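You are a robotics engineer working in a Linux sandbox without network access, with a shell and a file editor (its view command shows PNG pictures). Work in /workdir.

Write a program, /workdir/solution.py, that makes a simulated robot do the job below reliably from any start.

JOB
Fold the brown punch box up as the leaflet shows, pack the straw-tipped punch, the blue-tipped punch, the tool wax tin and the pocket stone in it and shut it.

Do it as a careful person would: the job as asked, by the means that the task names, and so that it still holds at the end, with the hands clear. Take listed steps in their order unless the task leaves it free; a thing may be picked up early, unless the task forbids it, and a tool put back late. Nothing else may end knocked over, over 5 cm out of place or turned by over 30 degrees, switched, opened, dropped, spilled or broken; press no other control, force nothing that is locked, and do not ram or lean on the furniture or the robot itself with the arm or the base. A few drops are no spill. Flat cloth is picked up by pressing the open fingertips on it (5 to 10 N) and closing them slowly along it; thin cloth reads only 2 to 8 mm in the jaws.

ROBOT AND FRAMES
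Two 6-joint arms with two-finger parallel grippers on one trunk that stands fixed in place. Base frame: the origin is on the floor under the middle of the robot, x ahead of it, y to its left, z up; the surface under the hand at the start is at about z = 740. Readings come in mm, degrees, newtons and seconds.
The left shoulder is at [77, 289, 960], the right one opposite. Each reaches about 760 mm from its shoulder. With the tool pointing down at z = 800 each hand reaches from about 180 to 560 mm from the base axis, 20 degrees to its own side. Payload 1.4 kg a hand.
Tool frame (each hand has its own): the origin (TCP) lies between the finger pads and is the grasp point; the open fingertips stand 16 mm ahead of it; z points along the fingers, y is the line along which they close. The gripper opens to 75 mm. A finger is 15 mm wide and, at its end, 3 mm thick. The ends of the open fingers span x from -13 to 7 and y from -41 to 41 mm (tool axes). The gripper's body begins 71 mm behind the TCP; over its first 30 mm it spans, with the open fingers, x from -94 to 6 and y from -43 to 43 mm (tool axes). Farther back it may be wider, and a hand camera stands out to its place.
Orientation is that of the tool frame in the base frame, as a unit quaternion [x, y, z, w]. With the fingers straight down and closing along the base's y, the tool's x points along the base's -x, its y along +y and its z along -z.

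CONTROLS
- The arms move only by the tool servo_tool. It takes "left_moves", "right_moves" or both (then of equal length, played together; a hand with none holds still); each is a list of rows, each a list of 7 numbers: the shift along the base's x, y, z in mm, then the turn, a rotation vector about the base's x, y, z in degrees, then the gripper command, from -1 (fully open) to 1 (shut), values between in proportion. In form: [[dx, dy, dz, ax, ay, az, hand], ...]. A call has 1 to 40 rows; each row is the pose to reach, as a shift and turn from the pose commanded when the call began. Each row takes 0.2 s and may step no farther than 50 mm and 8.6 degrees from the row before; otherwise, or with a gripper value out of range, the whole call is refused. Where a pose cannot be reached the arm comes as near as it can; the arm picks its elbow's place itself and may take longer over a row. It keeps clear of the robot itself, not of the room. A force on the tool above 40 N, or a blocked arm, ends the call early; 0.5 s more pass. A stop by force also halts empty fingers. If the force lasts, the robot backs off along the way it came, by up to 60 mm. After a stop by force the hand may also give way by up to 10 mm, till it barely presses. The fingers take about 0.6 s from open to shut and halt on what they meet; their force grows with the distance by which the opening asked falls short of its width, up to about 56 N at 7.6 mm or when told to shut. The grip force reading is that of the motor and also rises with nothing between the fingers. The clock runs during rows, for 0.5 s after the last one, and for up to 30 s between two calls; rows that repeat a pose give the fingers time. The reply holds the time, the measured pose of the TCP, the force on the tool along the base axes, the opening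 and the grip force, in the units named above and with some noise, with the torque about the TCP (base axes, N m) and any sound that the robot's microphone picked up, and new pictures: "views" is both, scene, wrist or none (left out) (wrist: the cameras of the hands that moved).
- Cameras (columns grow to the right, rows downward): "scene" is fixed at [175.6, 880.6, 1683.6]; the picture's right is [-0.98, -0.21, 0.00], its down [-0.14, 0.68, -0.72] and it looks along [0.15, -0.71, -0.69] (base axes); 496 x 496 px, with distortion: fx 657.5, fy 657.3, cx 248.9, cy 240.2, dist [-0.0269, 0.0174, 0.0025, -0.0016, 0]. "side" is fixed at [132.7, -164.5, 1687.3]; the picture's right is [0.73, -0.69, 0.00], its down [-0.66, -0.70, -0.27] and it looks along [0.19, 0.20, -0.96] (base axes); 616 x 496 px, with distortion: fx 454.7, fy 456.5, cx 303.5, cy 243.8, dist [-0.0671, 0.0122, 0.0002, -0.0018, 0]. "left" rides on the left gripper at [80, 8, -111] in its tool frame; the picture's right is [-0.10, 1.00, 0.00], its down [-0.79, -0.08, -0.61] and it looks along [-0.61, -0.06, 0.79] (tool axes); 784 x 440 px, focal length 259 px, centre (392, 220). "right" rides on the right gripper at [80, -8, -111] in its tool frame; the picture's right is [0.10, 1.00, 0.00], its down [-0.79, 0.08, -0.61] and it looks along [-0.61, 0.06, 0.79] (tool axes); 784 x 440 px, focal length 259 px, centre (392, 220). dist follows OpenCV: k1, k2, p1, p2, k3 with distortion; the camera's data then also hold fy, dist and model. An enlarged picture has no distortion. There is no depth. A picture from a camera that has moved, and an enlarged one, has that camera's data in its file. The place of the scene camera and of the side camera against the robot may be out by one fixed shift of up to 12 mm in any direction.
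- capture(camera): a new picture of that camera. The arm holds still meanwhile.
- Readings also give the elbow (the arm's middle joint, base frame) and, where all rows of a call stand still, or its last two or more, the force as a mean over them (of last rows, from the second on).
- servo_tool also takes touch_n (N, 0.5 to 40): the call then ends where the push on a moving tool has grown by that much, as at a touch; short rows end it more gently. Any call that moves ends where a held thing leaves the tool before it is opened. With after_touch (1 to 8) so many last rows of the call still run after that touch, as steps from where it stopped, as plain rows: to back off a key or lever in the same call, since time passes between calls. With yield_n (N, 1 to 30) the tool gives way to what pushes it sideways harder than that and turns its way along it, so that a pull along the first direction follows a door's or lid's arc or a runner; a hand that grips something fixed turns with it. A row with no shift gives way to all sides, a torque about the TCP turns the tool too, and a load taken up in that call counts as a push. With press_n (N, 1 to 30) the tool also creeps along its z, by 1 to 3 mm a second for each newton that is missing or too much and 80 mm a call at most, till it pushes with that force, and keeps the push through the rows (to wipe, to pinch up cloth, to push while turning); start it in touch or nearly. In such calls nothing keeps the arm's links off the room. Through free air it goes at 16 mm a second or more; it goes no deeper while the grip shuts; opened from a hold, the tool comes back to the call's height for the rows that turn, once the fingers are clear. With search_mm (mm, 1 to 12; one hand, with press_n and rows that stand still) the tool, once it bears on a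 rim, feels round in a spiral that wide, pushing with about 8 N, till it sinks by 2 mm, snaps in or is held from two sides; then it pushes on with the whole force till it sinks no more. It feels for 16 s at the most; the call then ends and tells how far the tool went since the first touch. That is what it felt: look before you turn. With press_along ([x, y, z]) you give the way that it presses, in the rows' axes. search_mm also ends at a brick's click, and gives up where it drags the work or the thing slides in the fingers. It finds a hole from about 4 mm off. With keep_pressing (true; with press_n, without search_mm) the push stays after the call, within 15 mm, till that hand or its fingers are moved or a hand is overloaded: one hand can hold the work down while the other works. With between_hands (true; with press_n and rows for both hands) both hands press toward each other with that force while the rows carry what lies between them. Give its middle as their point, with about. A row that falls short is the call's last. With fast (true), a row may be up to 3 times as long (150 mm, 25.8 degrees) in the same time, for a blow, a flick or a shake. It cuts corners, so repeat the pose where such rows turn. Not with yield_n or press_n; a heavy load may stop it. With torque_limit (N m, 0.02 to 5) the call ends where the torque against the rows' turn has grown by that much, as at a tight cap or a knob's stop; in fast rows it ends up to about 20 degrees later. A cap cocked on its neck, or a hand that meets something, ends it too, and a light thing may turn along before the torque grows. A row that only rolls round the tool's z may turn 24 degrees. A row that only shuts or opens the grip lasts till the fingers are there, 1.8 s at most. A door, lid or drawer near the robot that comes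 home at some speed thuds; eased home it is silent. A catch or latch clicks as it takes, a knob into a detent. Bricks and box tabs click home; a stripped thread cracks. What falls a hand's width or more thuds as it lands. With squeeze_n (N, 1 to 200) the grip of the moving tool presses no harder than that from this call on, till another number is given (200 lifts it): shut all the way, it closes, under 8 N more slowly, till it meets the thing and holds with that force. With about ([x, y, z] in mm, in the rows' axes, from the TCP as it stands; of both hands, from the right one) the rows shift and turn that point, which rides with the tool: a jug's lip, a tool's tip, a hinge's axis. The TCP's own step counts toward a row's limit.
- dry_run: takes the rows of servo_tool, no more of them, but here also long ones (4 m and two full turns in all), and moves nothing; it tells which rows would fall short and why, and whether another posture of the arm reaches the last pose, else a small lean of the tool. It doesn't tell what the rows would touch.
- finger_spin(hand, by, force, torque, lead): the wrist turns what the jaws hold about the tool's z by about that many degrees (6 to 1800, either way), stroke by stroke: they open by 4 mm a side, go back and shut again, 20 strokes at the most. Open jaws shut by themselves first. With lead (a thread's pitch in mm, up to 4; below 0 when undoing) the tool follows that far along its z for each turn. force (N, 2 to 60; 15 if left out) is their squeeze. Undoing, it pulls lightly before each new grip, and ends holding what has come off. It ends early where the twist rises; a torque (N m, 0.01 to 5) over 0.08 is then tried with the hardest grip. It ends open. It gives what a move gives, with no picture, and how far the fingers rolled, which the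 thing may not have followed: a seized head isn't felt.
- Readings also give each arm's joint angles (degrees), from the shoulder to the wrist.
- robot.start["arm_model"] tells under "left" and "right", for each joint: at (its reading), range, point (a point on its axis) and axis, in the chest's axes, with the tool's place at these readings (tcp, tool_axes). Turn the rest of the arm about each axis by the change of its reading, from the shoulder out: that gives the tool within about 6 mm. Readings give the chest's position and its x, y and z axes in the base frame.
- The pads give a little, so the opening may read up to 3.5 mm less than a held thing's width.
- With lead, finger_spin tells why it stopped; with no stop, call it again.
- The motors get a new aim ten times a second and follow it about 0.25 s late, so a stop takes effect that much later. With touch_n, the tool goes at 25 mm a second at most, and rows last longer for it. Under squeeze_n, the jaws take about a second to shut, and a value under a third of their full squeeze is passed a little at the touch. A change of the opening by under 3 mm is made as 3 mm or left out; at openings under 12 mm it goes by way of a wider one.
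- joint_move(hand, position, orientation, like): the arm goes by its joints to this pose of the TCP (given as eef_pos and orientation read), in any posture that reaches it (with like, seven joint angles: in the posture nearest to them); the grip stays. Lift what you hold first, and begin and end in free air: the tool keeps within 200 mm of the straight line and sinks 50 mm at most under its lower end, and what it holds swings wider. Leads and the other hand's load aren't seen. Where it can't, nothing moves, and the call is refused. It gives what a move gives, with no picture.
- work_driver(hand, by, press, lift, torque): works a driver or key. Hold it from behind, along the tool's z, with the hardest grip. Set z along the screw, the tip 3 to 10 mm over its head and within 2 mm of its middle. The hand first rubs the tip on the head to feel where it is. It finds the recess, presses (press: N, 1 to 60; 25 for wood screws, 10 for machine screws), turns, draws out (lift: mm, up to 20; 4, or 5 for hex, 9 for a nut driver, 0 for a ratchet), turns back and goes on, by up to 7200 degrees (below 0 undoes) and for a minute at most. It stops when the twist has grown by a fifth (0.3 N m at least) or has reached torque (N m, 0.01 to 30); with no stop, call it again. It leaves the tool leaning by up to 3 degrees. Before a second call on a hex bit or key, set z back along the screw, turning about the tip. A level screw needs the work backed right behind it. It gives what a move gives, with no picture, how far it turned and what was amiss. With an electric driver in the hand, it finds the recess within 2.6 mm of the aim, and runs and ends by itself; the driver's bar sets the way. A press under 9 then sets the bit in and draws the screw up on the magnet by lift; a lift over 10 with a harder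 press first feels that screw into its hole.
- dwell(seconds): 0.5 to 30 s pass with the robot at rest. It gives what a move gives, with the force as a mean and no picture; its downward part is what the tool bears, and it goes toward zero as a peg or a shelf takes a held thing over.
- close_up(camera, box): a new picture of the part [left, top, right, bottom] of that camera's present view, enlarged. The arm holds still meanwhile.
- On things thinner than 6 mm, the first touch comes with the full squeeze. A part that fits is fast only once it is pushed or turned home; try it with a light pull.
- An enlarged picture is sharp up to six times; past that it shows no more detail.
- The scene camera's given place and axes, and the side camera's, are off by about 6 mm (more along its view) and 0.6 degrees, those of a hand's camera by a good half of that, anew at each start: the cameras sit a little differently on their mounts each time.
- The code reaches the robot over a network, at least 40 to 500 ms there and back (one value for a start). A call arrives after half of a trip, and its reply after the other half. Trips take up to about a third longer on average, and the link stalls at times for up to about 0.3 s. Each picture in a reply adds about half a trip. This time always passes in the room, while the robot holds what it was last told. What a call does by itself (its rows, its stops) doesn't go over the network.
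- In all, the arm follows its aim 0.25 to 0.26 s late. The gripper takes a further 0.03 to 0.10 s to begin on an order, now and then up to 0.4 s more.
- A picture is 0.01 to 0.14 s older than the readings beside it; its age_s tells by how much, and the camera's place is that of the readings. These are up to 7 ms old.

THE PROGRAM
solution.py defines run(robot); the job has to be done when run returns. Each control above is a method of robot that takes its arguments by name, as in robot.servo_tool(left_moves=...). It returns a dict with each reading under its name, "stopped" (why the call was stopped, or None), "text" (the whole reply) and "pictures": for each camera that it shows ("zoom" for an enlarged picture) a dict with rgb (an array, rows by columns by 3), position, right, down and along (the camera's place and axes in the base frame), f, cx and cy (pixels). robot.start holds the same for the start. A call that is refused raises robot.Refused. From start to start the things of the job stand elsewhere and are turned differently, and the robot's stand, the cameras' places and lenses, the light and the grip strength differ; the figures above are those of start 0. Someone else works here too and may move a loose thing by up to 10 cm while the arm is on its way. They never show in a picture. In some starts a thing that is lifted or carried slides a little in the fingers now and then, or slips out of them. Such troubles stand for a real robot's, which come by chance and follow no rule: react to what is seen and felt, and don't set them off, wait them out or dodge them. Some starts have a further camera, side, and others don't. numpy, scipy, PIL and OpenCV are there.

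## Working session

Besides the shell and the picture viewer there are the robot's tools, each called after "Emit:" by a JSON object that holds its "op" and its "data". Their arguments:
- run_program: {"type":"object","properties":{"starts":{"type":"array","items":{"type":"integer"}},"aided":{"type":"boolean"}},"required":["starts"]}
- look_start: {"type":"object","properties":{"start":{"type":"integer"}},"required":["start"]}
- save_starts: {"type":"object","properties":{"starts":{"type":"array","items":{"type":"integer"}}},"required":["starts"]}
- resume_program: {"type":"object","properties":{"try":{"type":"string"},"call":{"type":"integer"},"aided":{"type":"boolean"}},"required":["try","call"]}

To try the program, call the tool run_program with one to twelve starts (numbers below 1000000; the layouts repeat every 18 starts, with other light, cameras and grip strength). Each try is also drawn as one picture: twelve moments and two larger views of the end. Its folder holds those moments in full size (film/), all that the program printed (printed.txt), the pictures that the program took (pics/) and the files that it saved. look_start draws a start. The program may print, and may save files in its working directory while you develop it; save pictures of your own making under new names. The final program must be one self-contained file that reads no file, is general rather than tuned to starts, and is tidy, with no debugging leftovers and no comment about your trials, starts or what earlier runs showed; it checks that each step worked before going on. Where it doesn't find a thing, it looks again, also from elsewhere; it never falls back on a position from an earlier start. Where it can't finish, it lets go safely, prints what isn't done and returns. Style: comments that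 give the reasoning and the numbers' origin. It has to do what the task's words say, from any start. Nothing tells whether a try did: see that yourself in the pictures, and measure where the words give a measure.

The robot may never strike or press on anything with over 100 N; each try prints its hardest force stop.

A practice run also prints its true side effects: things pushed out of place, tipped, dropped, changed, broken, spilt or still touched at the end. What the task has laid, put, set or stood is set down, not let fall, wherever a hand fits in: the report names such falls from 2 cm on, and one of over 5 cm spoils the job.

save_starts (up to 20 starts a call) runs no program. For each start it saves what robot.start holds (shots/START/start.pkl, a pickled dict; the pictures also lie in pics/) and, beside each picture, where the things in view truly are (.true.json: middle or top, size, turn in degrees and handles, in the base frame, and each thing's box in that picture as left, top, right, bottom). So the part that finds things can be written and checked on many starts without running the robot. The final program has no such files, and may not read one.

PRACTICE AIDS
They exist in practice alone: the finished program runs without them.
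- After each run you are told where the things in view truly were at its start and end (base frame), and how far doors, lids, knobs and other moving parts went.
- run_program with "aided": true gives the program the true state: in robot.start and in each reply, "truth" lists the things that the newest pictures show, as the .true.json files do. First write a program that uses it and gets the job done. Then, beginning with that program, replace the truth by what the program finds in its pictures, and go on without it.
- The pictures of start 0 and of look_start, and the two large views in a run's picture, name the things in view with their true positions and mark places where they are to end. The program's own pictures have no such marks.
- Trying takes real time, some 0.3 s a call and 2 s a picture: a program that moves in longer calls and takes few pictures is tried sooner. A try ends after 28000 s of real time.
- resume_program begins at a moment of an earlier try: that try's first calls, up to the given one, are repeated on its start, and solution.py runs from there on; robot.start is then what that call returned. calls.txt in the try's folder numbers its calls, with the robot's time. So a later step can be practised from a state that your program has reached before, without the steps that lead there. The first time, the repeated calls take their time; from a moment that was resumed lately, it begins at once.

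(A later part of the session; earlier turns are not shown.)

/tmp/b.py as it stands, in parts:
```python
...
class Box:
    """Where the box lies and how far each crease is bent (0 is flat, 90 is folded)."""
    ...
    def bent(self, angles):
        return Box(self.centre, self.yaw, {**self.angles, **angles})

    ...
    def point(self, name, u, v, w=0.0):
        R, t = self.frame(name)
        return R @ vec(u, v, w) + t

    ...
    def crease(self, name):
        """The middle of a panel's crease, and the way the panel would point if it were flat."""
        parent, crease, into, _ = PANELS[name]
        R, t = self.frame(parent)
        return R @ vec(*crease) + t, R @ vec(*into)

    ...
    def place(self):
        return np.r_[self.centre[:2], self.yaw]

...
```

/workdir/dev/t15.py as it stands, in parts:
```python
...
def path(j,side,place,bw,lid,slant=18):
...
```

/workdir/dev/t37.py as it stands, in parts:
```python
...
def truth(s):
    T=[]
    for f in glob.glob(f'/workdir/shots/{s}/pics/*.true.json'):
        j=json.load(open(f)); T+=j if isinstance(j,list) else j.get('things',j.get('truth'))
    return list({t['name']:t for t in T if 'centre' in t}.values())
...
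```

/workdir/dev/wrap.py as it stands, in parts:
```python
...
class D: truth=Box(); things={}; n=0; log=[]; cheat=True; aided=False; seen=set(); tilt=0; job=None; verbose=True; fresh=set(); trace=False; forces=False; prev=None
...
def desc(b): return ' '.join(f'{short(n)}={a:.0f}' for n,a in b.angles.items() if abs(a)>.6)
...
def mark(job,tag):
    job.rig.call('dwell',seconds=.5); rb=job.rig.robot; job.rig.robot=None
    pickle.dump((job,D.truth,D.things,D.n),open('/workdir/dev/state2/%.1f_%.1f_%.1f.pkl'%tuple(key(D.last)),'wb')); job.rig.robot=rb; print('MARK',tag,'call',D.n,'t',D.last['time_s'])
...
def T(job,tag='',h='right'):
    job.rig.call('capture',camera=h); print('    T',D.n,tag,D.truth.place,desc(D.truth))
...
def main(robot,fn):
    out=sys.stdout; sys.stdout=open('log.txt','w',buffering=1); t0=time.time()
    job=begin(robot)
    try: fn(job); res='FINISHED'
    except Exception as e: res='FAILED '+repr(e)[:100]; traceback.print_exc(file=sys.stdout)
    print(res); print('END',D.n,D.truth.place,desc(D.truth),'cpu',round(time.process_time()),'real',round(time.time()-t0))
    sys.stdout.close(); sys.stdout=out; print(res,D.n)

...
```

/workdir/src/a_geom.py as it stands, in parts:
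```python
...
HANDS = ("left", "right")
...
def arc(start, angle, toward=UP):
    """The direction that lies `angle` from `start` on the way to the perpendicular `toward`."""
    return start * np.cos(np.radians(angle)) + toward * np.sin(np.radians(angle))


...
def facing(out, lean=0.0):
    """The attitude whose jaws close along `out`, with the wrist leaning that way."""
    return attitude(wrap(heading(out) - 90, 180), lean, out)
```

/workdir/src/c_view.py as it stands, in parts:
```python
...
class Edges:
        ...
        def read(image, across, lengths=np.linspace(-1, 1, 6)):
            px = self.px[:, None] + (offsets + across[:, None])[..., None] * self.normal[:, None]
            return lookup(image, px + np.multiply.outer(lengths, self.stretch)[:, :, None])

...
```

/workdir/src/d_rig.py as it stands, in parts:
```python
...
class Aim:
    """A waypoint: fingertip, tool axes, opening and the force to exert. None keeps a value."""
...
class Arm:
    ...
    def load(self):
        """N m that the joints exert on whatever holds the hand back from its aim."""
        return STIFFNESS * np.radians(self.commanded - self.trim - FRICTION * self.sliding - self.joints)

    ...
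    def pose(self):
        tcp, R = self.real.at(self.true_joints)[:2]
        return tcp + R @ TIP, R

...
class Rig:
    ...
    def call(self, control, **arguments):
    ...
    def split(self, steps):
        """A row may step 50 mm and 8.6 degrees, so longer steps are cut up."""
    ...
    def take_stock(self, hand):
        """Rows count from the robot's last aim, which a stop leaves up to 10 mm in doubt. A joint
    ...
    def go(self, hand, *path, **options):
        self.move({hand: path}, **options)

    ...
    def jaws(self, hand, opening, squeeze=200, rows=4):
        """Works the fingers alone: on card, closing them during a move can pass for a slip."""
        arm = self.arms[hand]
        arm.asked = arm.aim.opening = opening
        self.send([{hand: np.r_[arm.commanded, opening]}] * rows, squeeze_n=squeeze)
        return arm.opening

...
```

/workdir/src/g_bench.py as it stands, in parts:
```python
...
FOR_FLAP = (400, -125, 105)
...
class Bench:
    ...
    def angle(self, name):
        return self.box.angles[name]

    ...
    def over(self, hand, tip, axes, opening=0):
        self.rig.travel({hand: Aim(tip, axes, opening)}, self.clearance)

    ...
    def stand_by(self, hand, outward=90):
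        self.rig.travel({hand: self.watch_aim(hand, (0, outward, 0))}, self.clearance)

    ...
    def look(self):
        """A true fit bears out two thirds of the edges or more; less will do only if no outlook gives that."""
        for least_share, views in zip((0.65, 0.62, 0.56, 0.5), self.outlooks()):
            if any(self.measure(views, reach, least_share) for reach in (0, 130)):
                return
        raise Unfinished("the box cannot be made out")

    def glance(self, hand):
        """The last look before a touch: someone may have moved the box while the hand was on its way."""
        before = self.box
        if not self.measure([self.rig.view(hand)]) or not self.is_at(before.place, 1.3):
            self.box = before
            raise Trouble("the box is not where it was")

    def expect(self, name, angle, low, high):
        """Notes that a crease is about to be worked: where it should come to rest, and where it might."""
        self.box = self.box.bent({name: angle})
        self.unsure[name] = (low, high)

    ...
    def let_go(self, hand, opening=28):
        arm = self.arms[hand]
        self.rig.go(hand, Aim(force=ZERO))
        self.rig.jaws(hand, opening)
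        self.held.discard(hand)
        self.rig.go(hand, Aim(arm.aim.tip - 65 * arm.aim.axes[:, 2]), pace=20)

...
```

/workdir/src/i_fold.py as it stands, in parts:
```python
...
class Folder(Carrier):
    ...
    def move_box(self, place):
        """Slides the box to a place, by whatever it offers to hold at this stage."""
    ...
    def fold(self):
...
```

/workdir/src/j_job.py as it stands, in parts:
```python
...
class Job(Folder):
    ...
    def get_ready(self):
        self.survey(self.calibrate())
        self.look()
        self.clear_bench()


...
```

View /tmp/flap.png

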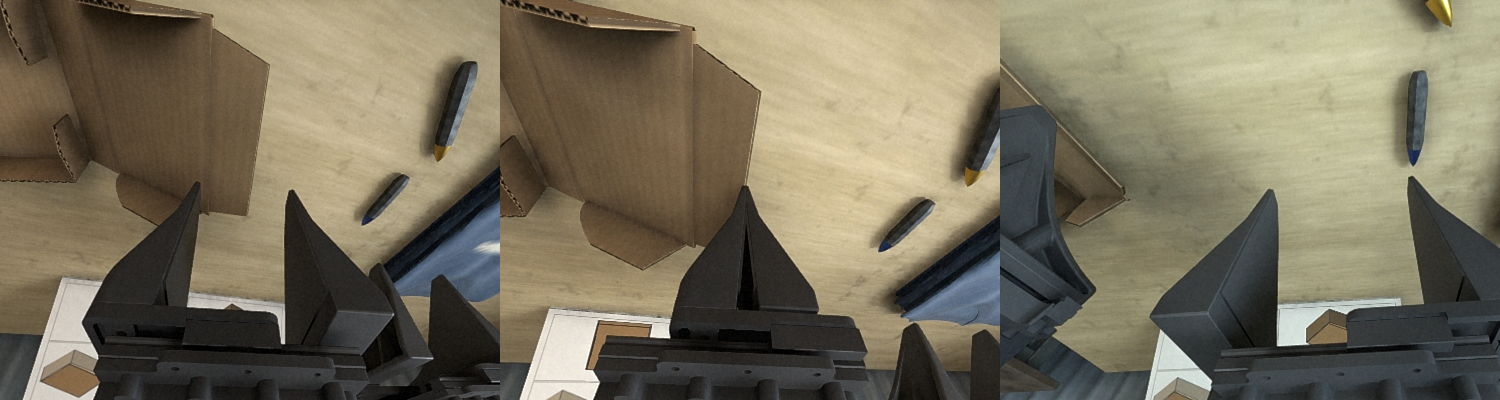

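```bash
cd /workdir && sed -n 60,140p dev/wrap.py; cat dev/snap.sh; cat runs/102_start46/solution.py | head -40; grep -h "flap" runs/094_start*/log.txt | head -12; grep -h -B3 "folding the flap" runs/094_start4[5-9]/log.txt | cut -c1-220 | head -20
```

```text
Arm.anchor=anchor
import i_fold
_scoop=i_fold.Folder.scoop
def scoop(self,hand,name,radius,lift):
    c,out=self.box.crease(name); t=self.arms[hand].tip-c; _scoop(self,hand,name,radius,lift); u=self.arms[hand].tip-c
    print('  scoop',D.n,name,f'{t@out:.1f} {t[2]:.1f} -> r {np.hypot(u@out,u[2]):.1f}')
i_fold.Folder.scoop=scoop
def tips(job,tag=''):
    print('   ',D.n,tag,' | '.join(f"{h[0]} {a.tip} lag {a.aim.tip-a.tip} o {a.opening}" for h,a in job.arms.items()))
def T(job,tag='',h='right'):
    job.rig.call('capture',camera=h); print('    T',D.n,tag,D.truth.place,desc(D.truth))
def zoom(job,cam='side',half=130,P=None):
    if not hasattr(job,'cams'): return
    v=job.cams[cam]; P=job.box.centre+20*UP if P is None else P; c=v.project(P); h=half*v.focal[0]/np.linalg.norm(P-v.place); H,W=v.shape; hx=h*W/H; c=np.clip(c,[hx,h],[W-hx,H-h])
    job.rig.call('close_up',camera=cam,box=[int(c[0]-hx),int(c[1]-h),int(c[0]+hx),int(c[1]+h)]); print('    Z',D.n,desc(D.truth))
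_measure=Bench.measure
def measure(self,views,reach=0,ls=.5):
    before,unsure=self.box,dict(self.unsure); raw=[(v.rgb,v.place.copy(),v.axes.copy(),v.table) for v in views]; t0=time.process_time()
    ok=_measure(self,views,reach,ls); n,sh=agreement(views,self.box); who=(sys._getframe(3).f_code.co_name+'/look') if sys._getframe(1).f_code.co_name=='<genexpr>' else sys._getframe(2).f_code.co_name+'/'+sys._getframe(1).f_code.co_name
    s=f'  {D.n} {who} {"ok" if ok else "FAIL"} n{n} {sh:.2f}'+(' R' if reach else '')
    if D.aided:
        tr=D.truth; err={k:self.box.angles[k]-tr.angles[k] for k in NAMES[1:]}; d=wrap(self.box.place-tr.place)
        s+=f' d{d} '+' '.join(f'{short(k)}={tr.angles[k]:.0f}{err[k]:+.0f}' for k in err if k in unsure or abs(err[k])>4)
        with open('views.pkl','ab') as f: pickle.dump((D.n,raw,before,unsure,Box(tr.centre,tr.yaw,tr.angles),who),f)
        if D.cheat and (not ok or abs(d).max()>15): self.box=Box(tr.centre-getattr(self,'off',ZERO),tr.yaw,tr.angles); self.unsure={}; ok=True; s+=' CHEAT POSE'
        elif D.cheat:
            bad={k:tr.angles[k] for k in err if abs(err[k])>8}
            if bad: self.box=self.box.bent(bad); s+=' CHEAT'
    else:
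        s+=f' {self.box.place} '+' '.join(f'{short(k)}={self.box.angles[k]:.0f}' for k in unsure)
        with open('views.pkl','ab') as f: pickle.dump((D.n,raw,before,unsure,self.box,who),f)
    print(s); return ok
Bench.measure=measure
_persist=Bench.persist
def persist(self,what,act,done,tries=4):
    def act2(attempt): mark(self,f'{what} #{attempt}'); act(attempt)
    return _persist(self,what,act2,done,tries)
Bench.persist=persist
_cal=Bench.calibrate
def calibrate(self):
    self.cams={}
    for n,p in self.rig.robot.start['pictures'].items():
        v=View(p); v.shape=v.rgb.shape[:2]; v.rgb=v.red=v.warm=v.light=v.shade=v.clear=None; self.cams[n]=v
    V=_cal(self); print('CAL',len(V),self.box.place,wrap(self.box.place-D.truth.place),*(a.errors[:6] for a in self.arms.values()))
    self.off=D.truth.centre-self.box.centre; return V
Bench.calibrate=calibrate
_carry=Carrier.carry
def carry(self,thing,hand,places,*a):
    t=D.things.get(thing.name); print('  carry',D.n,thing.name,hand,thing.centre,f'{thing.yaw:.0f}',t and (t['centre'],t['yaw']),'->',places[:1]); return _carry(self,thing,hand,places,*a)
Carrier.carry=carry
_sight=Carrier.sight
def sight(self,thing,views,floor=0.0):
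    with open('sights.pkl','ab') as f: pickle.dump((D.n,[(v.rgb,v.place.copy(),v.axes.copy(),v.table) for v in views[:3]],thing.name,floor,D.things.get(thing.name)),f)
    sc=max(spot_thing(v,thing,floor)[0] for v in views[:3]); ok=_sight(self,thing,views,floor); t=D.things.get(thing.name)
    if len(views)<4: print('  sight',D.n,sys._getframe(1).f_code.co_name,thing.name[:6],ok,f'{sc:.2f}',(thing.centre+self.off+TABLE_TOP-t['centre'])[:2] if t and ok else thing.centre)
    return ok
Carrier.sight=sight
def _do(job): job.get_ready(); job.fold(); job.pack(); job.shut()
Job.do=_do
def main(robot,fn):
    out=sys.stdout; sys.stdout=open('log.txt','w',buffering=1); t0=time.time()
    job=begin(robot)
    try: fn(job); res='FINISHED'
    except Exception as e: res='FAILED '+repr(e)[:100]; traceback.print_exc(file=sys.stdout)
    print(res); print('END',D.n,D.truth.place,desc(D.truth),'cpu',round(time.process_time()),'real',round(time.time()-t0))
    sys.stdout.close(); sys.stdout=out; print(res,D.n)

def F(job,tag='',h='right'):
    job.rig.call('capture',camera=h); a=D.truth.angles; arm=job.arms[h]; loc=(arm.tip+job.off*[1,1,0]-D.truth.centre*[1,1,0])@turn(UP*D.truth.yaw)
    print(f"    F {D.n} {tag}: fw {a['front wall']:.1f} wt {a['wall top']:.1f} iw {a['inner wall']:.1f} sum {a['wall top']+a['inner wall']:.1f} box",D.truth.place,'tilt',D.tilt,'tip',loc,'o',arm.opening,'gf',D.servo[h+'_gripper_force'],'F',np.array(D.servo[h+'_wrist_force']),'clicks',job.rig.clicks)
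#!/bin/bash
# freezes src + harness, and writes a stub that runs the whole job; $1 = extra python line
d=/workdir/dev/snaps/$(date +%H%M%S); mkdir -p $d; cp /workdir/src/*.py /workdir/dev/wrap.py $d
cat > /workdir/solution.py <<F
import sys; sys.path[:0]=['$d']
from wrap import *
$1
def run(robot): main(robot, ${2:-lambda job: job.do()})
F
import sys; sys.path[:0]=['/workdir/dev']
from inject import *
D.cheat=False
CUTS+=[('tuck_lid',8)]
def f(job):
    job.persist("shutting the lid", job.shut_lid, lambda: job.lid_slope>172, 5)
    print('again'); job.shut_lid(1); job.look()
def run(robot): main(robot,f)
MARK folding the flap #0 call 450 t 896.9
MARK folding the flap #0 call 404 t 795.3
MARK folding the flap #0 call 413 t 869.9
MARK folding the flap #0 call 403 t 764.9
MARK folding the flap #0 call 428 t 784.0
MARK folding the flap #0 call 400 t 864.2
MARK folding the flap #0 call 371 t 717.8
MARK folding the flap #0 call 401 t 839.2
MARK folding the flap #0 call 441 t 875.1
MARK folding the flap #0 call 463 t 887.7
  425 pinch/glance ok n203 0.67 d[ 7.1  0.6 -0.4] lw=89+5
  433 pinch/glance ok n160 0.75 d[ 6.4 -4.3 -0.5] lw=89+5
  449 persist/look ok n529 0.73 d[ 6.2 -1.1 -0.6] f=-4+4 rw=88+1
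MARK folding the flap #0 call 450 t 896.9
--
  379 pinch/glance ok n203 0.69 d[-2.1  2.1  0.1] f=-4+4 lw=89+6
  387 pinch/glance ok n172 0.73 d[-2.9  2.1  0. ] f=-4+4 lw=89+6
  403 persist/look ok n465 0.67 d[-3.5 -0.6 -0.5] f=-6+6 rw=90+2
MARK folding the flap #0 call 404 t 795.3
--
  390 pinch/glance ok n274 0.96 d[2.3 6.3 1.7] lw=89+7
  397 pinch/glance ok n168 0.72 d[-0.6  3.7  1.3] lw=89+7
  412 persist/look ok n538 0.79 d[0.4 6.3 0.7] lw=89+5 rw=89-1
MARK folding the flap #0 call 413 t 869.9
--
  380 pinch/glance ok n198 0.77 d[-5.4  2.2 -0.3] lw=88+5
  388 pinch/glance ok n175 0.85 d[-3.6 -0.5 -0.8] iw=99-4 lw=88+5
  402 persist/look ok n544 0.77 d[-4.   0.4 -0.9] f=-5+5 rw=88-1
MARK folding the flap #0 call 403 t 764.9
--
```

```bash
cd /workdir && cat > dev/flap_test.py <<'EOF'
import sys; sys.path[:0]=['/workdir/dev']
from wrap import *
D.cheat=False
class Stop(Exception): pass
def trial(job,u=241,off=6,lean=-3,opening=50,squeeze=30,fold=False):
    self=job; rear=self.box.rear; axes=facing(rear,lean); place=lambda: self.box.point('flap',u,0)+off*rear
    self.over('right',place()-55*axes[:,2],axes,opening); self.glance('right')
    print('est',desc(self.box),self.box.place); T(job,'above')
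    self.rig.go('right',Aim(place()-40*axes[:,2]),Aim(place()),pace=12); T(job,'down'); a=self.arms['right']
    print('joints',a.true_joints,'lean got',np.degrees(np.arcsin(-a.pose[1][:,2]@rear)),'tip',a.tip,'true pt',D.truth.point('flap',u,0)-job.off*[1,1,0])
    self.held.add('right'); o=self.rig.jaws('right',0,squeeze); T(job,f'shut o={o} tilt {D.tilt}'); print('tilt',D.tilt)
def prepare(job):
    job.move_box(FOR_FLAP); job.stand_by('left',180); mark(job,'ready')
def until_flap(job):
    def ff(attempt): prepare(job); trial(job); raise Stop()
    job.fold_flap=None
    Folder.fold_flap=lambda s,a: ff(a); del job.fold_flap
    job.get_ready(); job.fold()
EOF
cat > solution.py <<'EOF'
import sys; sys.path[:0]=['/workdir/dev']
from flap_test import *
def run(robot): main(robot,until_flap)
EOF
```

```text
(no output)
```

Emit:
{"op": "run_program", "data": {"starts": [780020], "aided": true}}

```text
start 780020: the program ran to its end; ended at 892 s after 483 calls; force stops 0; side effects: punch box flap is still touched; picture: runs/111_start780020/film.png
truly, at the start (base frame, mm): brown punch box middle [432.0, 108.0, 741.0], turned 109.0 degrees; straw-tipped punch middle [285.0, 329.0, 749.0], turned 34.0 degrees; brown punch box inside top [430.0, 108.0, 743.0], turned 109.0 degrees; blue-tipped punch middle [279.0, 236.0, 748.0], turned -18.0 degrees; tool wax tin middle [378.0, -185.0, 749.0], turned -155.0 degrees; pocket stone middle [458.0, -149.0, 748.0], turned -146.0 degrees; brown punch box left lid wing middle [300.0, -32.0, 741.0], turned to 0.0 degrees (shut 90.0, open 0.0); brown punch box lid middle [273.0, 52.0, 741.0], turned to -0.0 degrees (shut 90.0, open 0.0); brown punch box lid flap middle [201.0, 27.0, 741.0], turned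 to 0.0 degrees (shut 90.0, open 0.0); brown punch box right side middle [399.0, 202.0, 741.0], turned to -0.0 degrees (shut 90.0, open 0.0); brown punch box right back ear middle [318.0, 173.0, 741.0], turned to 0.0 degrees (shut 90.0, open 0.0); brown punch box left back ear middle [384.0, -14.0, 741.0], turned to 0.0 degrees (shut 90.0, open 0.0); brown punch box back wall middle [350.0, 80.0, 741.0], turned to -0.0 degrees (shut 90.0, open 0.0); brown punch box right front ear middle [483.0, 231.0, 741.0], turned to -0.0 degrees (shut 90.0, open 0.0); brown punch box right lid wing middle [241.0, 135.0, 741.0], turned to 0.0 degrees (shut 90.0, open 0.0); brown punch box left side middle [465.0, 15.0, 741.0], turned to -0.0 degrees (shut 90.0, open 0.0)
truly, at the end (base frame, mm): brown punch box middle [398.0, -120.0, 745.0], turned 14.0 degrees; straw-tipped punch middle [285.0, 329.0, 749.0], turned 34.0 degrees; brown punch box inside top [398.0, -118.0, 746.0], turned 14.0 degrees; blue-tipped punch middle [413.0, 337.0, 748.0], turned 0.0 degrees; tool wax tin middle [329.0, -312.0, 749.0], turned -155.0 degrees; pocket stone middle [515.0, -239.0, 748.0], turned -90.0 degrees; brown punch box lid flap middle [353.0, 58.0, 867.0], turned to 49.4 degrees (shut 90.0, open 0.0); brown punch box lid middle [363.0, 20.0, 807.0], turned to 13.9 degrees (shut 90.0, open 0.0); brown punch box left lid wing middle [295.0, -7.0, 821.0], turned to 87.5 degrees (shut 90.0, open 0.0); brown punch box right lid wing middle [436.0, 28.0, 821.0], turned to 88.0 degrees (shut 90.0, open 0.0); brown punch box back wall middle [378.0, -39.0, 753.0], turned to 34.6 degrees (shut 90.0, open 0.0); brown punch box left back ear middle [334.0, -74.0, 764.0], turned to 93.6 degrees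 (shut 90.0, open 0.0); brown punch box right back ear middle [433.0, -48.0, 764.0], turned to 92.5 degrees (shut 90.0, open 0.0); brown punch box left side middle [323.0, -137.0, 767.0], turned to 90.0 degrees (shut 90.0, open 0.0); brown punch box right side middle [472.0, -100.0, 767.0], turned to 90.1 degrees (shut 90.0, open 0.0); brown punch box wall top middle [412.0, -176.0, 793.0], turned to 83.1 degrees (shut 90.0, open 0.0)
truly, parts that move: brown punch box left lid wing turns from 90 (shut) to 0 (open) degrees: 0 at the start, -0.5 to 157.3 on the way, 87.5 at the end; brown punch box lid turns from 90 (shut) to 0 (open) degrees: -0 at the start, -0 to 28.6 on the way, 13.9 at the end; brown punch box lid flap turns from 90 (shut) to 0 (open) degrees: 0 at the start, -15.8 to 49.4 on the way, 49.4 at the end; brown punch box right side turns from 90 (shut) to 0 (open) degrees: -0 at the start, -0.1 to 158.9 on the way, 90.1 at the end; brown punch box right back ear turns from 90 (shut) to 0 (open) degrees: 0 at the start, -72.3 to 165.2 on the way, 92.5 at the end; brown punch box left back ear turns from 90 (shut) to 0 (open) degrees: 0 at the start, -74.6 to 165.1 on the way, 93.6 at the end; brown punch box back wall turns from 90 (shut) to 0 (open) degrees: -0 at the start, -0.4 to 90.9 on the way, 34.6 at the end; brown punch box right front ear turns from 90 (shut) to 0 (open) degrees: -0 at the start, -72.4 to 146.1 on the way, 89.6 at the end
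FAILED Stop() 483
```

```bash
cd /workdir && cp dev/cand_104.py solution.py && d=$(ls -d runs/111*) && grep "CAL" $d/log.txt; sed -n '/MARK folding the flap/,$p' $d/log.txt | grep -v "^  File\|^    [a-z]\|\^\^" | cut -c1-230
```

```text
CAL 22 [ 429.3  107.3 -160.1] [-2.7 -0.7  0.9] [-0.2 -0.2  0.6  0.5  0.3  0.9] [ 0.7  0.1 -0.1 -1.8  2.  -4.2]
MARK folding the flap #0 call 452 t 849.0
MARK moving the box #0 call 453 t 850.1
  459 pinch/glance ok n231 0.91 d[-2.1 -1.2 -0.3] f=-4+4 lw=88+6
  470 persist/look ok n634 0.88 d[-1.2 -2.9 -0.4] f=-4+4 lw=88+5
MARK ready call 474 t 880.4
  JM 476 right
  478 trial/glance ok n265 0.89 d[0.2 0.7 0.3] f=-4+4 lw=88+4
est fw=90 wt=84 iw=95 bw=38 l=11 ls=90 lfe=90 lbe=94 lw=92 rs=90 rfe=90 rbe=92 rw=87 [ 402.2 -126.3  105.3]
    T 479 above [ 402. -127.  105.] fw=89 wt=83 iw=96 bw=39 l=9 f=-4 ls=90 lfe=90 lbe=94 lw=88 rs=90 rfe=90 rbe=93 rw=88
    T 481 down [ 402. -127.  105.] fw=89 wt=83 iw=96 bw=39 l=9 f=-4 ls=90 lfe=90 lbe=94 lw=88 rs=90 rfe=90 rbe=93 rw=88
joints [45.9 49.3 57.1 67.8 86.7 31.5] lean got -5.923123419270854 tip [350.9  57.9 128.2] true pt [350.9  52.8 128.1]
    T 483 shut o=2.3 tilt 3 [ 398. -120.  104.] fw=89 wt=83 iw=96 bw=35 l=14 f=49 ls=90 lfe=90 lbe=94 lw=88 rs=90 rfe=90 rbe=92 rw=88
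tilt 3
Traceback (most recent call last):
flap_test.Stop
FAILED Stop()
END 483 [ 398. -120.  104.] fw=89 wt=83 iw=96 bw=35 l=14 f=49 ls=90 lfe=90 lbe=94 lw=88 rs=90 rfe=90 rbe=92 rw=88 cpu 80 real 970
```

```bash
cd /workdir && ls -t dev/state2 | head -2 && grep -h "raise_back\|persist/look.* bw=" runs/0[89]*/log.txt | grep "persist/look" | grep -o "bw=[0-9]*[+-][0-9]* l=[-0-9]*" | sed 's/[+-][0-9]* l=/ /;s/bw=//' | awk '{print $1+$2}' | sort -n | tr '\n' ' ' ; cat >> dev/flap_test.py <<'EOF'

def resume_with(robot,pkl,fn):
    out=sys.stdout; sys.stdout=open('log.txt','w',buffering=1)
    robot=Spy(robot); job,D.truth,D.things,D.n=pickle.load(open(pkl,'rb')); job.rig.robot=robot; D.aided=True
    for a in job.arms.values(): a.read(robot.start); a.asked=a.opening
    for h in HANDS: job.rig.take_stock(h)
    for c in ('scene','left','right'): job.rig.call('capture',camera=c)
    job.box=Box(D.truth.centre-job.off,D.truth.yaw,{**D.truth.angles,'flap':0})
    try: fn(job)
    except Exception as e: print('FAILED',repr(e))
    sys.stdout.close(); sys.stdout=out; print(''.join(l[:170]+'\n' for l in open('log.txt').read().split('\n') if l.startswith(('    T','joints','FAILED','  !!','est','R '))))
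EOF
P=$(ls -t dev/state2 | head -1); cat > solution.py <<EOF
import sys; sys.path[:0]=['/workdir/dev']
from flap_test import *
def run(robot): resume_with(robot,'/workdir/dev/state2/$P',lambda job: trial(job))
EOF
```

```text
880.4_397.4_394.1.pkl
850.1_411.1_411.9.pkl
36 39 40 40 43 43 43 43 43 45 45 45 46 47 47 48 48 49 50 50 50 50 51 51 51 51 51 52 53 53 53 54 54 56 75 169 181 181 183 183 183 183 183 183 183 183 183 183 183 183 183 183 183 183 183 
```

Emit:
{"op": "resume_program", "data": {"try": "109_start780020", "call": 470, "aided": true}}

```text
start 780020: the program ran to its end; ended at 913 s after 14 calls; force stops 0; side effects: none; picture: runs/112_start780020/film.png
truly, at the start (base frame, mm): brown punch box middle [432.0, 108.0, 741.0], turned 109.0 degrees; straw-tipped punch middle [285.0, 329.0, 749.0], turned 34.0 degrees; brown punch box inside top [430.0, 108.0, 743.0], turned 109.0 degrees; blue-tipped punch middle [279.0, 236.0, 748.0], turned -18.0 degrees; tool wax tin middle [378.0, -185.0, 749.0], turned -155.0 degrees; pocket stone middle [458.0, -149.0, 748.0], turned -146.0 degrees; brown punch box left lid wing middle [300.0, -32.0, 741.0], turned to 0.0 degrees (shut 90.0, open 0.0); brown punch box lid middle [273.0, 52.0, 741.0], turned to -0.0 degrees (shut 90.0, open 0.0); brown punch box lid flap middle [201.0, 27.0, 741.0], turned to 0.0 degrees (shut 90.0, open 0.0); brown punch box right side middle [399.0, 202.0, 741.0], turned to -0.0 degrees (shut 90.0, open 0.0); brown punch box right back ear middle [318.0, 173.0, 741.0], turned to 0.0 degrees (shut 90.0, open 0.0); brown punch box left back ear middle [384.0, -14.0, 741.0], turned to 0.0 degrees (shut 90.0, open 0.0); brown punch box back wall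 middle [350.0, 80.0, 741.0], turned to -0.0 degrees (shut 90.0, open 0.0); brown punch box right front ear middle [483.0, 231.0, 741.0], turned to -0.0 degrees (shut 90.0, open 0.0); brown punch box right lid wing middle [241.0, 135.0, 741.0], turned to 0.0 degrees (shut 90.0, open 0.0); brown punch box left side middle [465.0, 15.0, 741.0], turned to -0.0 degrees (shut 90.0, open 0.0)
truly, at the end (base frame, mm): brown punch box middle [401.0, -126.0, 741.0], turned 15.0 degrees; straw-tipped punch middle [285.0, 329.0, 749.0], turned 34.0 degrees; brown punch box inside top [400.0, -124.0, 743.0], turned 15.0 degrees; blue-tipped punch middle [411.0, 337.0, 748.0], turned 0.0 degrees; tool wax tin middle [331.0, -312.0, 749.0], turned -155.0 degrees; pocket stone middle [515.0, -238.0, 748.0], turned -90.0 degrees; brown punch box lid flap middle [348.0, 78.0, 849.0], turned to -4.5 degrees (shut 90.0, open 0.0); brown punch box lid middle [363.0, 17.0, 804.0], turned to -0.3 degrees (shut 90.0, open 0.0); brown punch box right lid wing middle [436.0, 28.0, 819.0], turned to 87.9 degrees (shut 90.0, open 0.0); brown punch box left lid wing middle [295.0, -9.0, 819.0], turned to 88.6 degrees (shut 90.0, open 0.0); brown punch box back wall middle [380.0, -46.0, 755.0], turned to 37.1 degrees (shut 90.0, open 0.0); brown punch box right back ear middle [435.0, -57.0, 764.0], turned to 96.1 degrees (shut 90.0, open 0.0); brown punch box left back ear middle [337.0, -83.0, 764.0], turned to 96.8 degrees (shut 90.0, open 0.0); brown punch box right side middle [474.0, -106.0, 764.0], turned to 90.4 degrees (shut 90.0, open 0.0); brown punch box left side middle [327.0, -145.0, 764.0], turned to 90.2 degrees (shut 90.0, open 0.0); brown punch box wall top middle [416.0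, -185.0, 787.0], turned to 83.6 degrees (shut 90.0, open 0.0)
truly, parts that move: brown punch box left lid wing turns from 90 (shut) to 0 (open) degrees: 0 at the start, -0.2 to 159.7 on the way, 88.6 at the end; brown punch box lid turns from 90 (shut) to 0 (open) degrees: -0 at the start, -0.3 to 14.1 on the way, -0.3 at the end; brown punch box lid flap turns from 90 (shut) to 0 (open) degrees: 0 at the start, -15.7 to 1.2 on the way, -4.5 at the end; brown punch box right side turns from 90 (shut) to 0 (open) degrees: -0 at the start, -0.1 to 159.2 on the way, 90.4 at the end; brown punch box right back ear turns from 90 (shut) to 0 (open) degrees: 0 at the start, -73.3 to 170.8 on the way, 96.1 at the end; brown punch box left back ear turns from 90 (shut) to 0 (open) degrees: 0 at the start, -72.5 to 171.4 on the way, 96.8 at the end; brown punch box back wall turns from 90 (shut) to 0 (open) degrees: -0 at the start, -0.6 to 91.4 on the way, 37.1 at the end; brown punch box right front ear turns from 90 (shut) to 0 (open) degrees: -0 at the start, -73.4 to 145.7 on the way, 89.6 at the end
est fw=90 wt=84 iw=95 bw=37 l=8 ls=90 lfe=90 lbe=97 lw=85 rs=90 rfe=90 rbe=97 rw=88 [ 400.8 -125.2  105.2]
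    T 484 above [ 401. -126.  105.] fw=89 wt=84 iw=95 bw=37 f=-4 ls=90 lfe=90 lbe=97 lw=89 rs=90 rfe=90 rbe=96 rw=88
    T 486 down [ 401. -126.  105.] fw=89 wt=84 iw=95 bw=37 f=-4 ls=90 lfe=90 lbe=97 lw=89 rs=90 rfe=90 rbe=96 rw=88
joints [46.6 50.5 56.2 66.6 86.6 31.7] lean got -6.548427171747103 tip [351.9  67.7 122.6] true pt [344.9  72.5 106.7]
    T 488 shut o=0.0 tilt 0 [ 401. -126.  105.] fw=89 wt=84 iw=95 bw=37 f=-4 ls=90 lfe=90 lbe=97 lw=89 rs=90 rfe=90 rbe=96 rw=88
```

```bash
cd /workdir && cat >> dev/flap_test.py <<'EOF'

def whole(job,lid=None,**k):
    self=job
    if lid is not None: job.box=job.box.bent({'lid':lid})
    rear, slope = self.box.rear, self.angle("back wall") + self.angle("lid")
    def aim(angle): return Aim(self.box.crease("flap")[0] + 13 * arc(rear, angle), facing(rear, 90 - angle))
    trial(job,**k)
    if not 0.3<job.arms['right'].opening<14: return
    self.expect("back wall", 35, 20, 60); self.expect("flap", 56, 0, 90)
    top = slope + 108
    self.rig.go("right", *map(aim, np.linspace(93, top, 9)), pace=8, hold=4); T(job,'top')
    self.rig.go("right", *map(aim, np.linspace(top, slope + 60, 5)), pace=8)
    self.let_go("right", 30); self.look(); T(job,'end')
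EOF
cat > dev/flap_stub.sh <<'EOF'
cat > /workdir/solution.py <<F
import sys; sys.path[:0]=['/workdir/dev']
from flap_test import *
def run(robot): resume_with(robot,'/workdir/dev/state2/880.4_397.4_394.1.pkl',lambda job: whole(job,$1))
F
EOF
bash dev/flap_stub.sh 'lid=-0.3,u=238,off=6,lean=12'
```

```text
(no output)
```

Emit:
{"op": "resume_program", "data": {"try": "109_start780020", "call": 470, "aided": true}}

```text
start 780020: the program ran to its end; ended at 931 s after 24 calls; force stops 0; side effects: none; picture: runs/113_start780020/film.png
truly, at the start (base frame, mm): brown punch box middle [432.0, 108.0, 741.0], turned 109.0 degrees; straw-tipped punch middle [285.0, 329.0, 749.0], turned 34.0 degrees; brown punch box inside top [430.0, 108.0, 743.0], turned 109.0 degrees; blue-tipped punch middle [279.0, 236.0, 748.0], turned -18.0 degrees; tool wax tin middle [378.0, -185.0, 749.0], turned -155.0 degrees; pocket stone middle [458.0, -149.0, 748.0], turned -146.0 degrees; brown punch box left lid wing middle [300.0, -32.0, 741.0], turned to 0.0 degrees (shut 90.0, open 0.0); brown punch box lid middle [273.0, 52.0, 741.0], turned to -0.0 degrees (shut 90.0, open 0.0); brown punch box lid flap middle [201.0, 27.0, 741.0], turned to 0.0 degrees (shut 90.0, open 0.0); brown punch box right side middle [399.0, 202.0, 741.0], turned to -0.0 degrees (shut 90.0, open 0.0); brown punch box right back ear middle [318.0, 173.0, 741.0], turned to 0.0 degrees (shut 90.0, open 0.0); brown punch box left back ear middle [384.0, -14.0, 741.0], turned to 0.0 degrees (shut 90.0, open 0.0); brown punch box back wall middle [350.0, 80.0, 741.0], turned to -0.0 degrees (shut 90.0, open 0.0); brown punch box right front ear middle [483.0, 231.0, 741.0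], turned to -0.0 degrees (shut 90.0, open 0.0); brown punch box right lid wing middle [241.0, 135.0, 741.0], turned to 0.0 degrees (shut 90.0, open 0.0); brown punch box left side middle [465.0, 15.0, 741.0], turned to -0.0 degrees (shut 90.0, open 0.0)
truly, at the end (base frame, mm): brown punch box middle [399.0, -136.0, 741.0], turned 16.0 degrees; brown punch box inside top [399.0, -135.0, 743.0], turned 16.0 degrees; blue-tipped punch middle [411.0, 337.0, 748.0], turned 0.0 degrees; tool wax tin middle [331.0, -312.0, 749.0], turned -155.0 degrees; pocket stone middle [515.0, -238.0, 748.0], turned -90.0 degrees; brown punch box lid flap middle [344.0, 55.0, 849.0], turned to 60.3 degrees (shut 90.0, open 0.0); brown punch box right lid wing middle [429.0, 22.0, 814.0], turned to 87.8 degrees (shut 90.0, open 0.0); brown punch box wall top middle [416.0, -195.0, 787.0], turned to 83.6 degrees (shut 90.0, open 0.0); brown punch box lid middle [358.0, 9.0, 799.0], turned to -0.7 degrees (shut 90.0, open 0.0); brown punch box left front ear middle [370.0, -208.0, 764.0], turned to 89.6 degrees (shut 90.0, open 0.0); brown punch box inner wall middle [415.0, -191.0, 765.0], turned to 95.5 degrees (shut 90.0, open 0.0); brown punch box front wall middle [417.0, -198.0, 764.0], turned to 89.4 degrees (shut 90.0, open 0.0); brown punch box right front ear middle [462.0, -182.0, 764.0], turned to 89.6 degrees (shut 90.0, open 0.0); brown punch box left lid wing middle [290.0, -18.0, 814.0], turned to 88.6 degrees (shut 90.0, open 0.0); brown punch box left side middle [326.0, -157.0, 764.0], turned to 90.2 degrees (shut 90.0, open 0.0); brown punch box right side middle [473.0, -115.0, 764.0], turned to 90.4 degrees (shut 90.0, open 0.0)
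truly, parts that move: brown punch box left lid wing turns from 90 (shut) to 0 (open) degrees: 0 at the start, 0 to 88.6 on the way, 88.6 at the end; brown punch box lid turns from 90 (shut) to 0 (open) degrees: -0 at the start, -0.7 to 3 on the way, -0.7 at the end; brown punch box lid flap turns from 90 (shut) to 0 (open) degrees: 0 at the start, -4.5 to 113.9 on the way, 60.3 at the end; brown punch box right side turns from 90 (shut) to 0 (open) degrees: -0 at the start, -0 to 90.4 on the way, 90.4 at the end; brown punch box right back ear turns from 90 (shut) to 0 (open) degrees: 0 at the start, 0 to 96.1 on the way, 95.8 at the end; brown punch box left back ear turns from 90 (shut) to 0 (open) degrees: 0 at the start, 0 to 96.8 on the way, 96.4 at the end; brown punch box back wall turns from 90 (shut) to 0 (open) degrees: -0 at the start, -0 to 37.1 on the way, 33.8 at the end; brown punch box right front ear turns from 90 (shut) to 0 (open) degrees: -0 at the start, -0 to 89.6 on the way, 89.6 at the end
est fw=90 wt=84 iw=95 bw=38 l=-2 ls=90 lfe=90 lbe=97 lw=88 rs=90 rfe=90 rbe=96 rw=86 [ 400.7 -125.8  104.9]
    T 482 above [ 401. -126.  105.] fw=89 wt=84 iw=95 bw=37 f=-4 ls=90 lfe=90 lbe=97 lw=89 rs=90 rfe=90 rbe=96 rw=88
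    T 484 down [ 401. -126.  105.] fw=89 wt=84 iw=95 bw=37 f=-4 ls=90 lfe=90 lbe=97 lw=89 rs=90 rfe=90 rbe=96 rw=88
joints [52.2 52.3 56.4 65.  98.9 38.4] lean got 3.1760053012718403 tip [347.1  78.2 103.8] true pt [345.6  70.  105.1]
    T 486 shut o=2.3 tilt 5 [ 395. -125.  103.] fw=89 wt=84 iw=95 bw=33 l=3 f=56 ls=90 lfe=90 lbe=97 lw=89 rs=90 rfe=90 rbe=96 rw=88
    T 488 top [ 423. -114.  114.] fw=89 wt=84 iw=95 bw=34 l=2 f=114 ls=90 lfe=90 lbe=96 lw=89 rs=90 rfe=90 rbe=96 rw=88
    T 498 end [ 399. -136.  106.] fw=89 wt=84 iw=96 bw=34 l=-1 f=60 ls=90 lfe=90 lbe=96 lw=89 rs=90 rfe=90 rbe=96 rw=88
```

```bash
cd /workdir && bash dev/flap_stub.sh 'lid=-0.3,u=241,off=6,lean=-3'
```

```text
(no output)
```

Emit:
{"op": "resume_program", "data": {"try": "109_start780020", "call": 470, "aided": true}}

```text
start 780020: the program ran to its end; ended at 933 s after 26 calls; force stops 0; side effects: none; picture: runs/114_start780020/film.png
truly, at the start (base frame, mm): brown punch box middle [432.0, 108.0, 741.0], turned 109.0 degrees; straw-tipped punch middle [285.0, 329.0, 749.0], turned 34.0 degrees; brown punch box inside top [430.0, 108.0, 743.0], turned 109.0 degrees; blue-tipped punch middle [279.0, 236.0, 748.0], turned -18.0 degrees; tool wax tin middle [378.0, -185.0, 749.0], turned -155.0 degrees; pocket stone middle [458.0, -149.0, 748.0], turned -146.0 degrees; brown punch box left lid wing middle [300.0, -32.0, 741.0], turned to 0.0 degrees (shut 90.0, open 0.0); brown punch box lid middle [273.0, 52.0, 741.0], turned to -0.0 degrees (shut 90.0, open 0.0); brown punch box lid flap middle [201.0, 27.0, 741.0], turned to 0.0 degrees (shut 90.0, open 0.0); brown punch box right side middle [399.0, 202.0, 741.0], turned to -0.0 degrees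 (shut 90.0, open 0.0); brown punch box right back ear middle [318.0, 173.0, 741.0], turned to 0.0 degrees (shut 90.0, open 0.0); brown punch box left back ear middle [384.0, -14.0, 741.0], turned to 0.0 degrees (shut 90.0, open 0.0); brown punch box back wall middle [350.0, 80.0, 741.0], turned to -0.0 degrees (shut 90.0, open 0.0); brown punch box right front ear middle [483.0, 231.0, 741.0], turned to -0.0 degrees (shut 90.0, open 0.0); brown punch box right lid wing middle [241.0, 135.0, 741.0], turned to 0.0 degrees (shut 90.0, open 0.0); brown punch box left side middle [465.0, 15.0, 741.0], turned to -0.0 degrees (shut 90.0, open 0.0)
truly, at the end (base frame, mm): brown punch box middle [403.0, -132.0, 741.0], turned 15.0 degrees; brown punch box inside top [403.0, -130.0, 743.0], turned 15.0 degrees; blue-tipped punch middle [411.0, 337.0, 748.0], turned 0.0 degrees; tool wax tin middle [331.0, -312.0, 749.0], turned -155.0 degrees; pocket stone middle [515.0, -238.0, 748.0], turned -90.0 degrees; brown punch box lid flap middle [352.0, 59.0, 853.0], turned to 57.7 degrees (shut 90.0, open 0.0); brown punch box right lid wing middle [437.0, 24.0, 816.0], turned to 87.9 degrees (shut 90.0, open 0.0); brown punch box wall top middle [419.0, -191.0, 787.0], turned to 83.6 degrees (shut 90.0, open 0.0); brown punch box lid middle [365.0, 13.0, 801.0], turned to -0.2 degrees (shut 90.0, open 0.0); brown punch box left front ear middle [372.0, -203.0, 764.0], turned to 89.6 degrees (shut 90.0, open 0.0); brown punch box front wall middle [419.0, -194.0, 764.0], turned to 89.4 degrees (shut 90.0, open 0.0); brown punch box inner wall middle [418.0, -187.0, 765.0], turned to 95.5 degrees (shut 90.0, open 0.0); brown punch box left lid wing middle [296.0, -13.0, 816.0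], turned to 88.6 degrees (shut 90.0, open 0.0); brown punch box right front ear middle [465.0, -179.0, 764.0], turned to 89.6 degrees (shut 90.0, open 0.0); brown punch box left side middle [329.0, -152.0, 764.0], turned to 90.2 degrees (shut 90.0, open 0.0); brown punch box right side middle [477.0, -112.0, 764.0], turned to 90.4 degrees (shut 90.0, open 0.0)
truly, parts that move: brown punch box left lid wing turns from 90 (shut) to 0 (open) degrees: 0 at the start, 0 to 88.6 on the way, 88.6 at the end; brown punch box lid turns from 90 (shut) to 0 (open) degrees: -0 at the start, -0.3 to 3 on the way, -0.2 at the end; brown punch box lid flap turns from 90 (shut) to 0 (open) degrees: 0 at the start, -4.5 to 109.3 on the way, 57.7 at the end; brown punch box right side turns from 90 (shut) to 0 (open) degrees: -0 at the start, -0 to 90.4 on the way, 90.4 at the end; brown punch box right back ear turns from 90 (shut) to 0 (open) degrees: 0 at the start, 0 to 96.1 on the way, 95.8 at the end; brown punch box left back ear turns from 90 (shut) to 0 (open) degrees: 0 at the start, 0 to 96.8 on the way, 96.5 at the end; brown punch box back wall turns from 90 (shut) to 0 (open) degrees: -0 at the start, -0 to 37.1 on the way, 34.9 at the end; brown punch box right front ear turns from 90 (shut) to 0 (open) degrees: -0 at the start, -0 to 89.6 on the way, 89.6 at the end
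est fw=90 wt=84 iw=95 bw=38 l=-2 ls=90 lfe=90 lbe=97 lw=86 rs=90 rfe=90 rbe=96 rw=86 [ 401.5 -125.9  104.9]
    T 484 above [ 401. -126.  105.] fw=89 wt=84 iw=95 bw=37 f=-4 ls=90 lfe=90 lbe=97 lw=89 rs=90 rfe=90 rbe=96 rw=88
    T 486 down [ 401. -126.  105.] fw=89 wt=84 iw=95 bw=37 f=-4 ls=90 lfe=90 lbe=97 lw=89 rs=90 rfe=90 rbe=96 rw=88
joints [47.9 55.6 49.6 69.3 86.7 33.1] lean got -5.880673206803751 tip [349.5  81.6 110.6] true pt [344.9  72.5 106.7]
    T 488 shut o=2.6 tilt 7 [ 399. -123.  105.] fw=89 wt=84 iw=95 bw=33 l=3 f=57 ls=90 lfe=90 lbe=97 lw=89 rs=90 rfe=90 rbe=96 rw=88
    T 490 top [ 408. -116.  107.] fw=89 wt=84 iw=95 bw=34 l=2 f=109 ls=90 lfe=90 lbe=96 lw=89 rs=90 rfe=90 rbe=96 rw=88
    T 500 end [ 403. -132.  105.] fw=89 wt=84 iw=96 bw=35 f=58 ls=90 lfe=90 lbe=96 lw=89 rs=90 rfe=90 rbe=96 rw=88
```

```bash
cd /workdir && cp dev/cand_104.py solution.py
```

```text
(no output)
```

```bash
cd /workdir && python3 - <<'EOF'
import json,glob
def pos(f):
    j=json.load(open(f)); return j.get('position'),j.get('along')
print('real above',pos('runs/109_start780020/pics/523_right.json'))
print('real shut ',pos('runs/110_start780020/pics/530_right.json'))
for n in ('560','595'): print('real retry above',pos(f'runs/109_start780020/pics/{n}_right.json'))
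for r in ('112','114'):
    for f in sorted(glob.glob(f'runs/{r}_start780020/pics/*_right.json'))[1:6]: print(f[5:8],f[-14:-5],pos(f))
EOF
```

```text
real above ([272.0, 38.7, 1027.7], [0.5874, 0.2684, -0.7635])
real shut  ([270.2, 38.5, 974.6], [0.5857, 0.2651, -0.766])
real retry above ([271.8, 40.0, 1022.9], [0.5851, 0.2653, -0.7664])
real retry above ([274.0, 38.2, 1023.6], [0.5817, 0.2563, -0.772])
112 529_right ([273.9, 13.4, 1053.1], [0.5894, 0.2719, -0.7607])
112 530_right ([273.9, 13.4, 1053.1], [0.5894, 0.2719, -0.7607])
112 532_right ([274.8, 24.4, 989.0], [0.5954, 0.2779, -0.7538])
112 534_right ([273.6, 26.0, 989.8], [0.5987, 0.275, -0.7522])
114 530_right ([271.6, 34.1, 1031.5], [0.5757, 0.2606, -0.775])
114 531_right ([271.6, 34.1, 1031.5], [0.5757, 0.2606, -0.7751])
114 533_right ([274.2, 40.5, 979.7], [0.5804, 0.2635, -0.7705])
114 535_right ([273.8, 40.2, 979.1], [0.578, 0.2586, -0.7739])
114 537_right ([313.1, -70.4, 923.9], [0.4126, 0.7966, -0.4417])
```

```bash
cd /workdir && cat > solution.py <<'EOF'
def show(robot,tag):
    r=robot.capture(camera="right")
    t={x['name'].replace('brown punch box','').strip():x for x in r['truth']}
    print(tag,t.get('',{}).get('centre'),t.get('',{}).get('tilt'),{k:t[k].get('now') for k in ('back wall','lid','lid flap') if k in t},t.get('lid flap',{}).get('centre'))
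def run(robot):
    print(robot.start['right_eef_pos'],robot.start['right_opening'])
    show(robot,'before')
    r=robot.servo_tool(right_moves=[[0,0,0,0,0,0,1]]*4,squeeze_n=30)
    print(r['right_opening'],r['stopped'],[l for l in r['text'].splitlines() if not l.startswith(('left','right','chest','time'))])
    show(robot,'after')
EOF
```

```text
(no output)
```

Emit:
{"op": "resume_program", "data": {"try": "109_start780020", "call": 475, "aided": true}}

```text
start 780020: the program ran to its end; ended at 911 s after 3 calls; force stops 0; side effects: punch box flap is still touched; picture: runs/115_start780020/film.png
truly, at the start (base frame, mm): brown punch box middle [432.0, 108.0, 741.0], turned 109.0 degrees; straw-tipped punch middle [285.0, 329.0, 749.0], turned 34.0 degrees; brown punch box inside top [430.0, 108.0, 743.0], turned 109.0 degrees; blue-tipped punch middle [279.0, 236.0, 748.0], turned -18.0 degrees; tool wax tin middle [378.0, -185.0, 749.0], turned -155.0 degrees; pocket stone middle [458.0, -149.0, 748.0], turned -146.0 degrees; brown punch box left lid wing middle [300.0, -32.0, 741.0], turned to 0.0 degrees (shut 90.0, open 0.0); brown punch box lid middle [273.0, 52.0, 741.0], turned to -0.0 degrees (shut 90.0, open 0.0); brown punch box lid flap middle [201.0, 27.0, 741.0], turned to 0.0 degrees (shut 90.0, open 0.0); brown punch box right side middle [399.0, 202.0, 741.0], turned to -0.0 degrees (shut 90.0, open 0.0); brown punch box right back ear middle [318.0, 173.0, 741.0], turned to 0.0 degrees (shut 90.0, open 0.0); brown punch box left back ear middle [384.0, -14.0, 741.0], turned to 0.0 degrees (shut 90.0, open 0.0); brown punch box back wall middle [350.0, 80.0, 741.0], turned to -0.0 degrees (shut 90.0,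 open 0.0); brown punch box right front ear middle [483.0, 231.0, 741.0], turned to -0.0 degrees (shut 90.0, open 0.0); brown punch box right lid wing middle [241.0, 135.0, 741.0], turned to 0.0 degrees (shut 90.0, open 0.0); brown punch box left side middle [465.0, 15.0, 741.0], turned to -0.0 degrees (shut 90.0, open 0.0)
truly, at the end (base frame, mm): brown punch box middle [401.0, -146.0, 744.0], turned 13.0 degrees; straw-tipped punch middle [285.0, 329.0, 749.0], turned 34.0 degrees; brown punch box inside top [401.0, -145.0, 746.0], turned 13.0 degrees; blue-tipped punch middle [411.0, 337.0, 748.0], turned 0.0 degrees; tool wax tin middle [331.0, -312.0, 749.0], turned -155.0 degrees; pocket stone middle [515.0, -238.0, 748.0], turned -90.0 degrees; brown punch box lid flap middle [350.0, 67.0, 834.0], turned to 8.8 degrees (shut 90.0, open 0.0); brown punch box lid middle [366.0, 4.0, 794.0], turned to -0.8 degrees (shut 90.0, open 0.0); brown punch box left lid wing middle [297.0, -19.0, 810.0], turned to 88.6 degrees (shut 90.0, open 0.0); brown punch box right lid wing middle [438.0, 15.0, 810.0], turned to 87.9 degrees (shut 90.0, open 0.0); brown punch box back wall middle [382.0, -65.0, 753.0], turned to 33.1 degrees (shut 90.0, open 0.0); brown punch box right back ear middle [437.0, -77.0, 764.0], turned to 95.9 degrees (shut 90.0, open 0.0); brown punch box left back ear middle [338.0, -101.0, 764.0], turned to 96.6 degrees (shut 90.0, open 0.0); brown punch box left side middle [327.0, -163.0, 767.0], turned to 90.2 degrees (shut 90.0, open 0.0); brown punch box right side middle [475.0, -128.0, 767.0], turned to 90.4 degrees (shut 90.0, open 0.0); brown punch box wall top middle [415.0, -204.0, 792.0], turned to 83.6 degrees (shut 90.0, open 0.0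)
truly, parts that move: brown punch box left lid wing turns from 90 (shut) to 0 (open) degrees: 0 at the start, 0 to 88.6 on the way, 88.6 at the end; brown punch box lid turns from 90 (shut) to 0 (open) degrees: -0 at the start, -0.8 to -0 on the way, -0.8 at the end; brown punch box lid flap turns from 90 (shut) to 0 (open) degrees: 0 at the start, -4.5 to 8.8 on the way, 8.8 at the end; brown punch box right side turns from 90 (shut) to 0 (open) degrees: -0 at the start, -0 to 90.4 on the way, 90.4 at the end; brown punch box right back ear turns from 90 (shut) to 0 (open) degrees: 0 at the start, 0 to 96.1 on the way, 95.9 at the end; brown punch box left back ear turns from 90 (shut) to 0 (open) degrees: 0 at the start, 0 to 96.8 on the way, 96.6 at the end; brown punch box back wall turns from 90 (shut) to 0 (open) degrees: -0 at the start, -0 to 37.1 on the way, 33.1 at the end; brown punch box right front ear turns from 90 (shut) to 0 (open) degrees: -0 at the start, -0 to 89.6 on the way, 89.6 at the end
[348.3, 75.4, 871.4] 50.2
before [401.0, -126.0, 741.0] 0 {'back wall': 37.1, 'lid': -0.3, 'lid flap': -4.5} [348.0, 78.0, 849.0]
0.0 stopped in row 1 (right hand): the held thing left the tool; the commanded pose is now the measured one ['stopped in row 1 (right hand): the held thing left the tool; the commanded pose is now the measured one']
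after [401.0, -146.0, 744.0] 3 {'back wall': 33.1, 'lid': -0.8, 'lid flap': 8.8} [350.0, 67.0, 834.0]
```

```bash
cd /workdir && cp dev/cand_104.py solution.py; tail -3 runs/110_start780020/printed.txt | head -1; grep -n "stopped" runs/110_start780020/printed.txt
```

```text
0.0 29.8 [347.3, 74.7, 866.7]
23:stopped in row 1 (right hand): the held thing left the t
```

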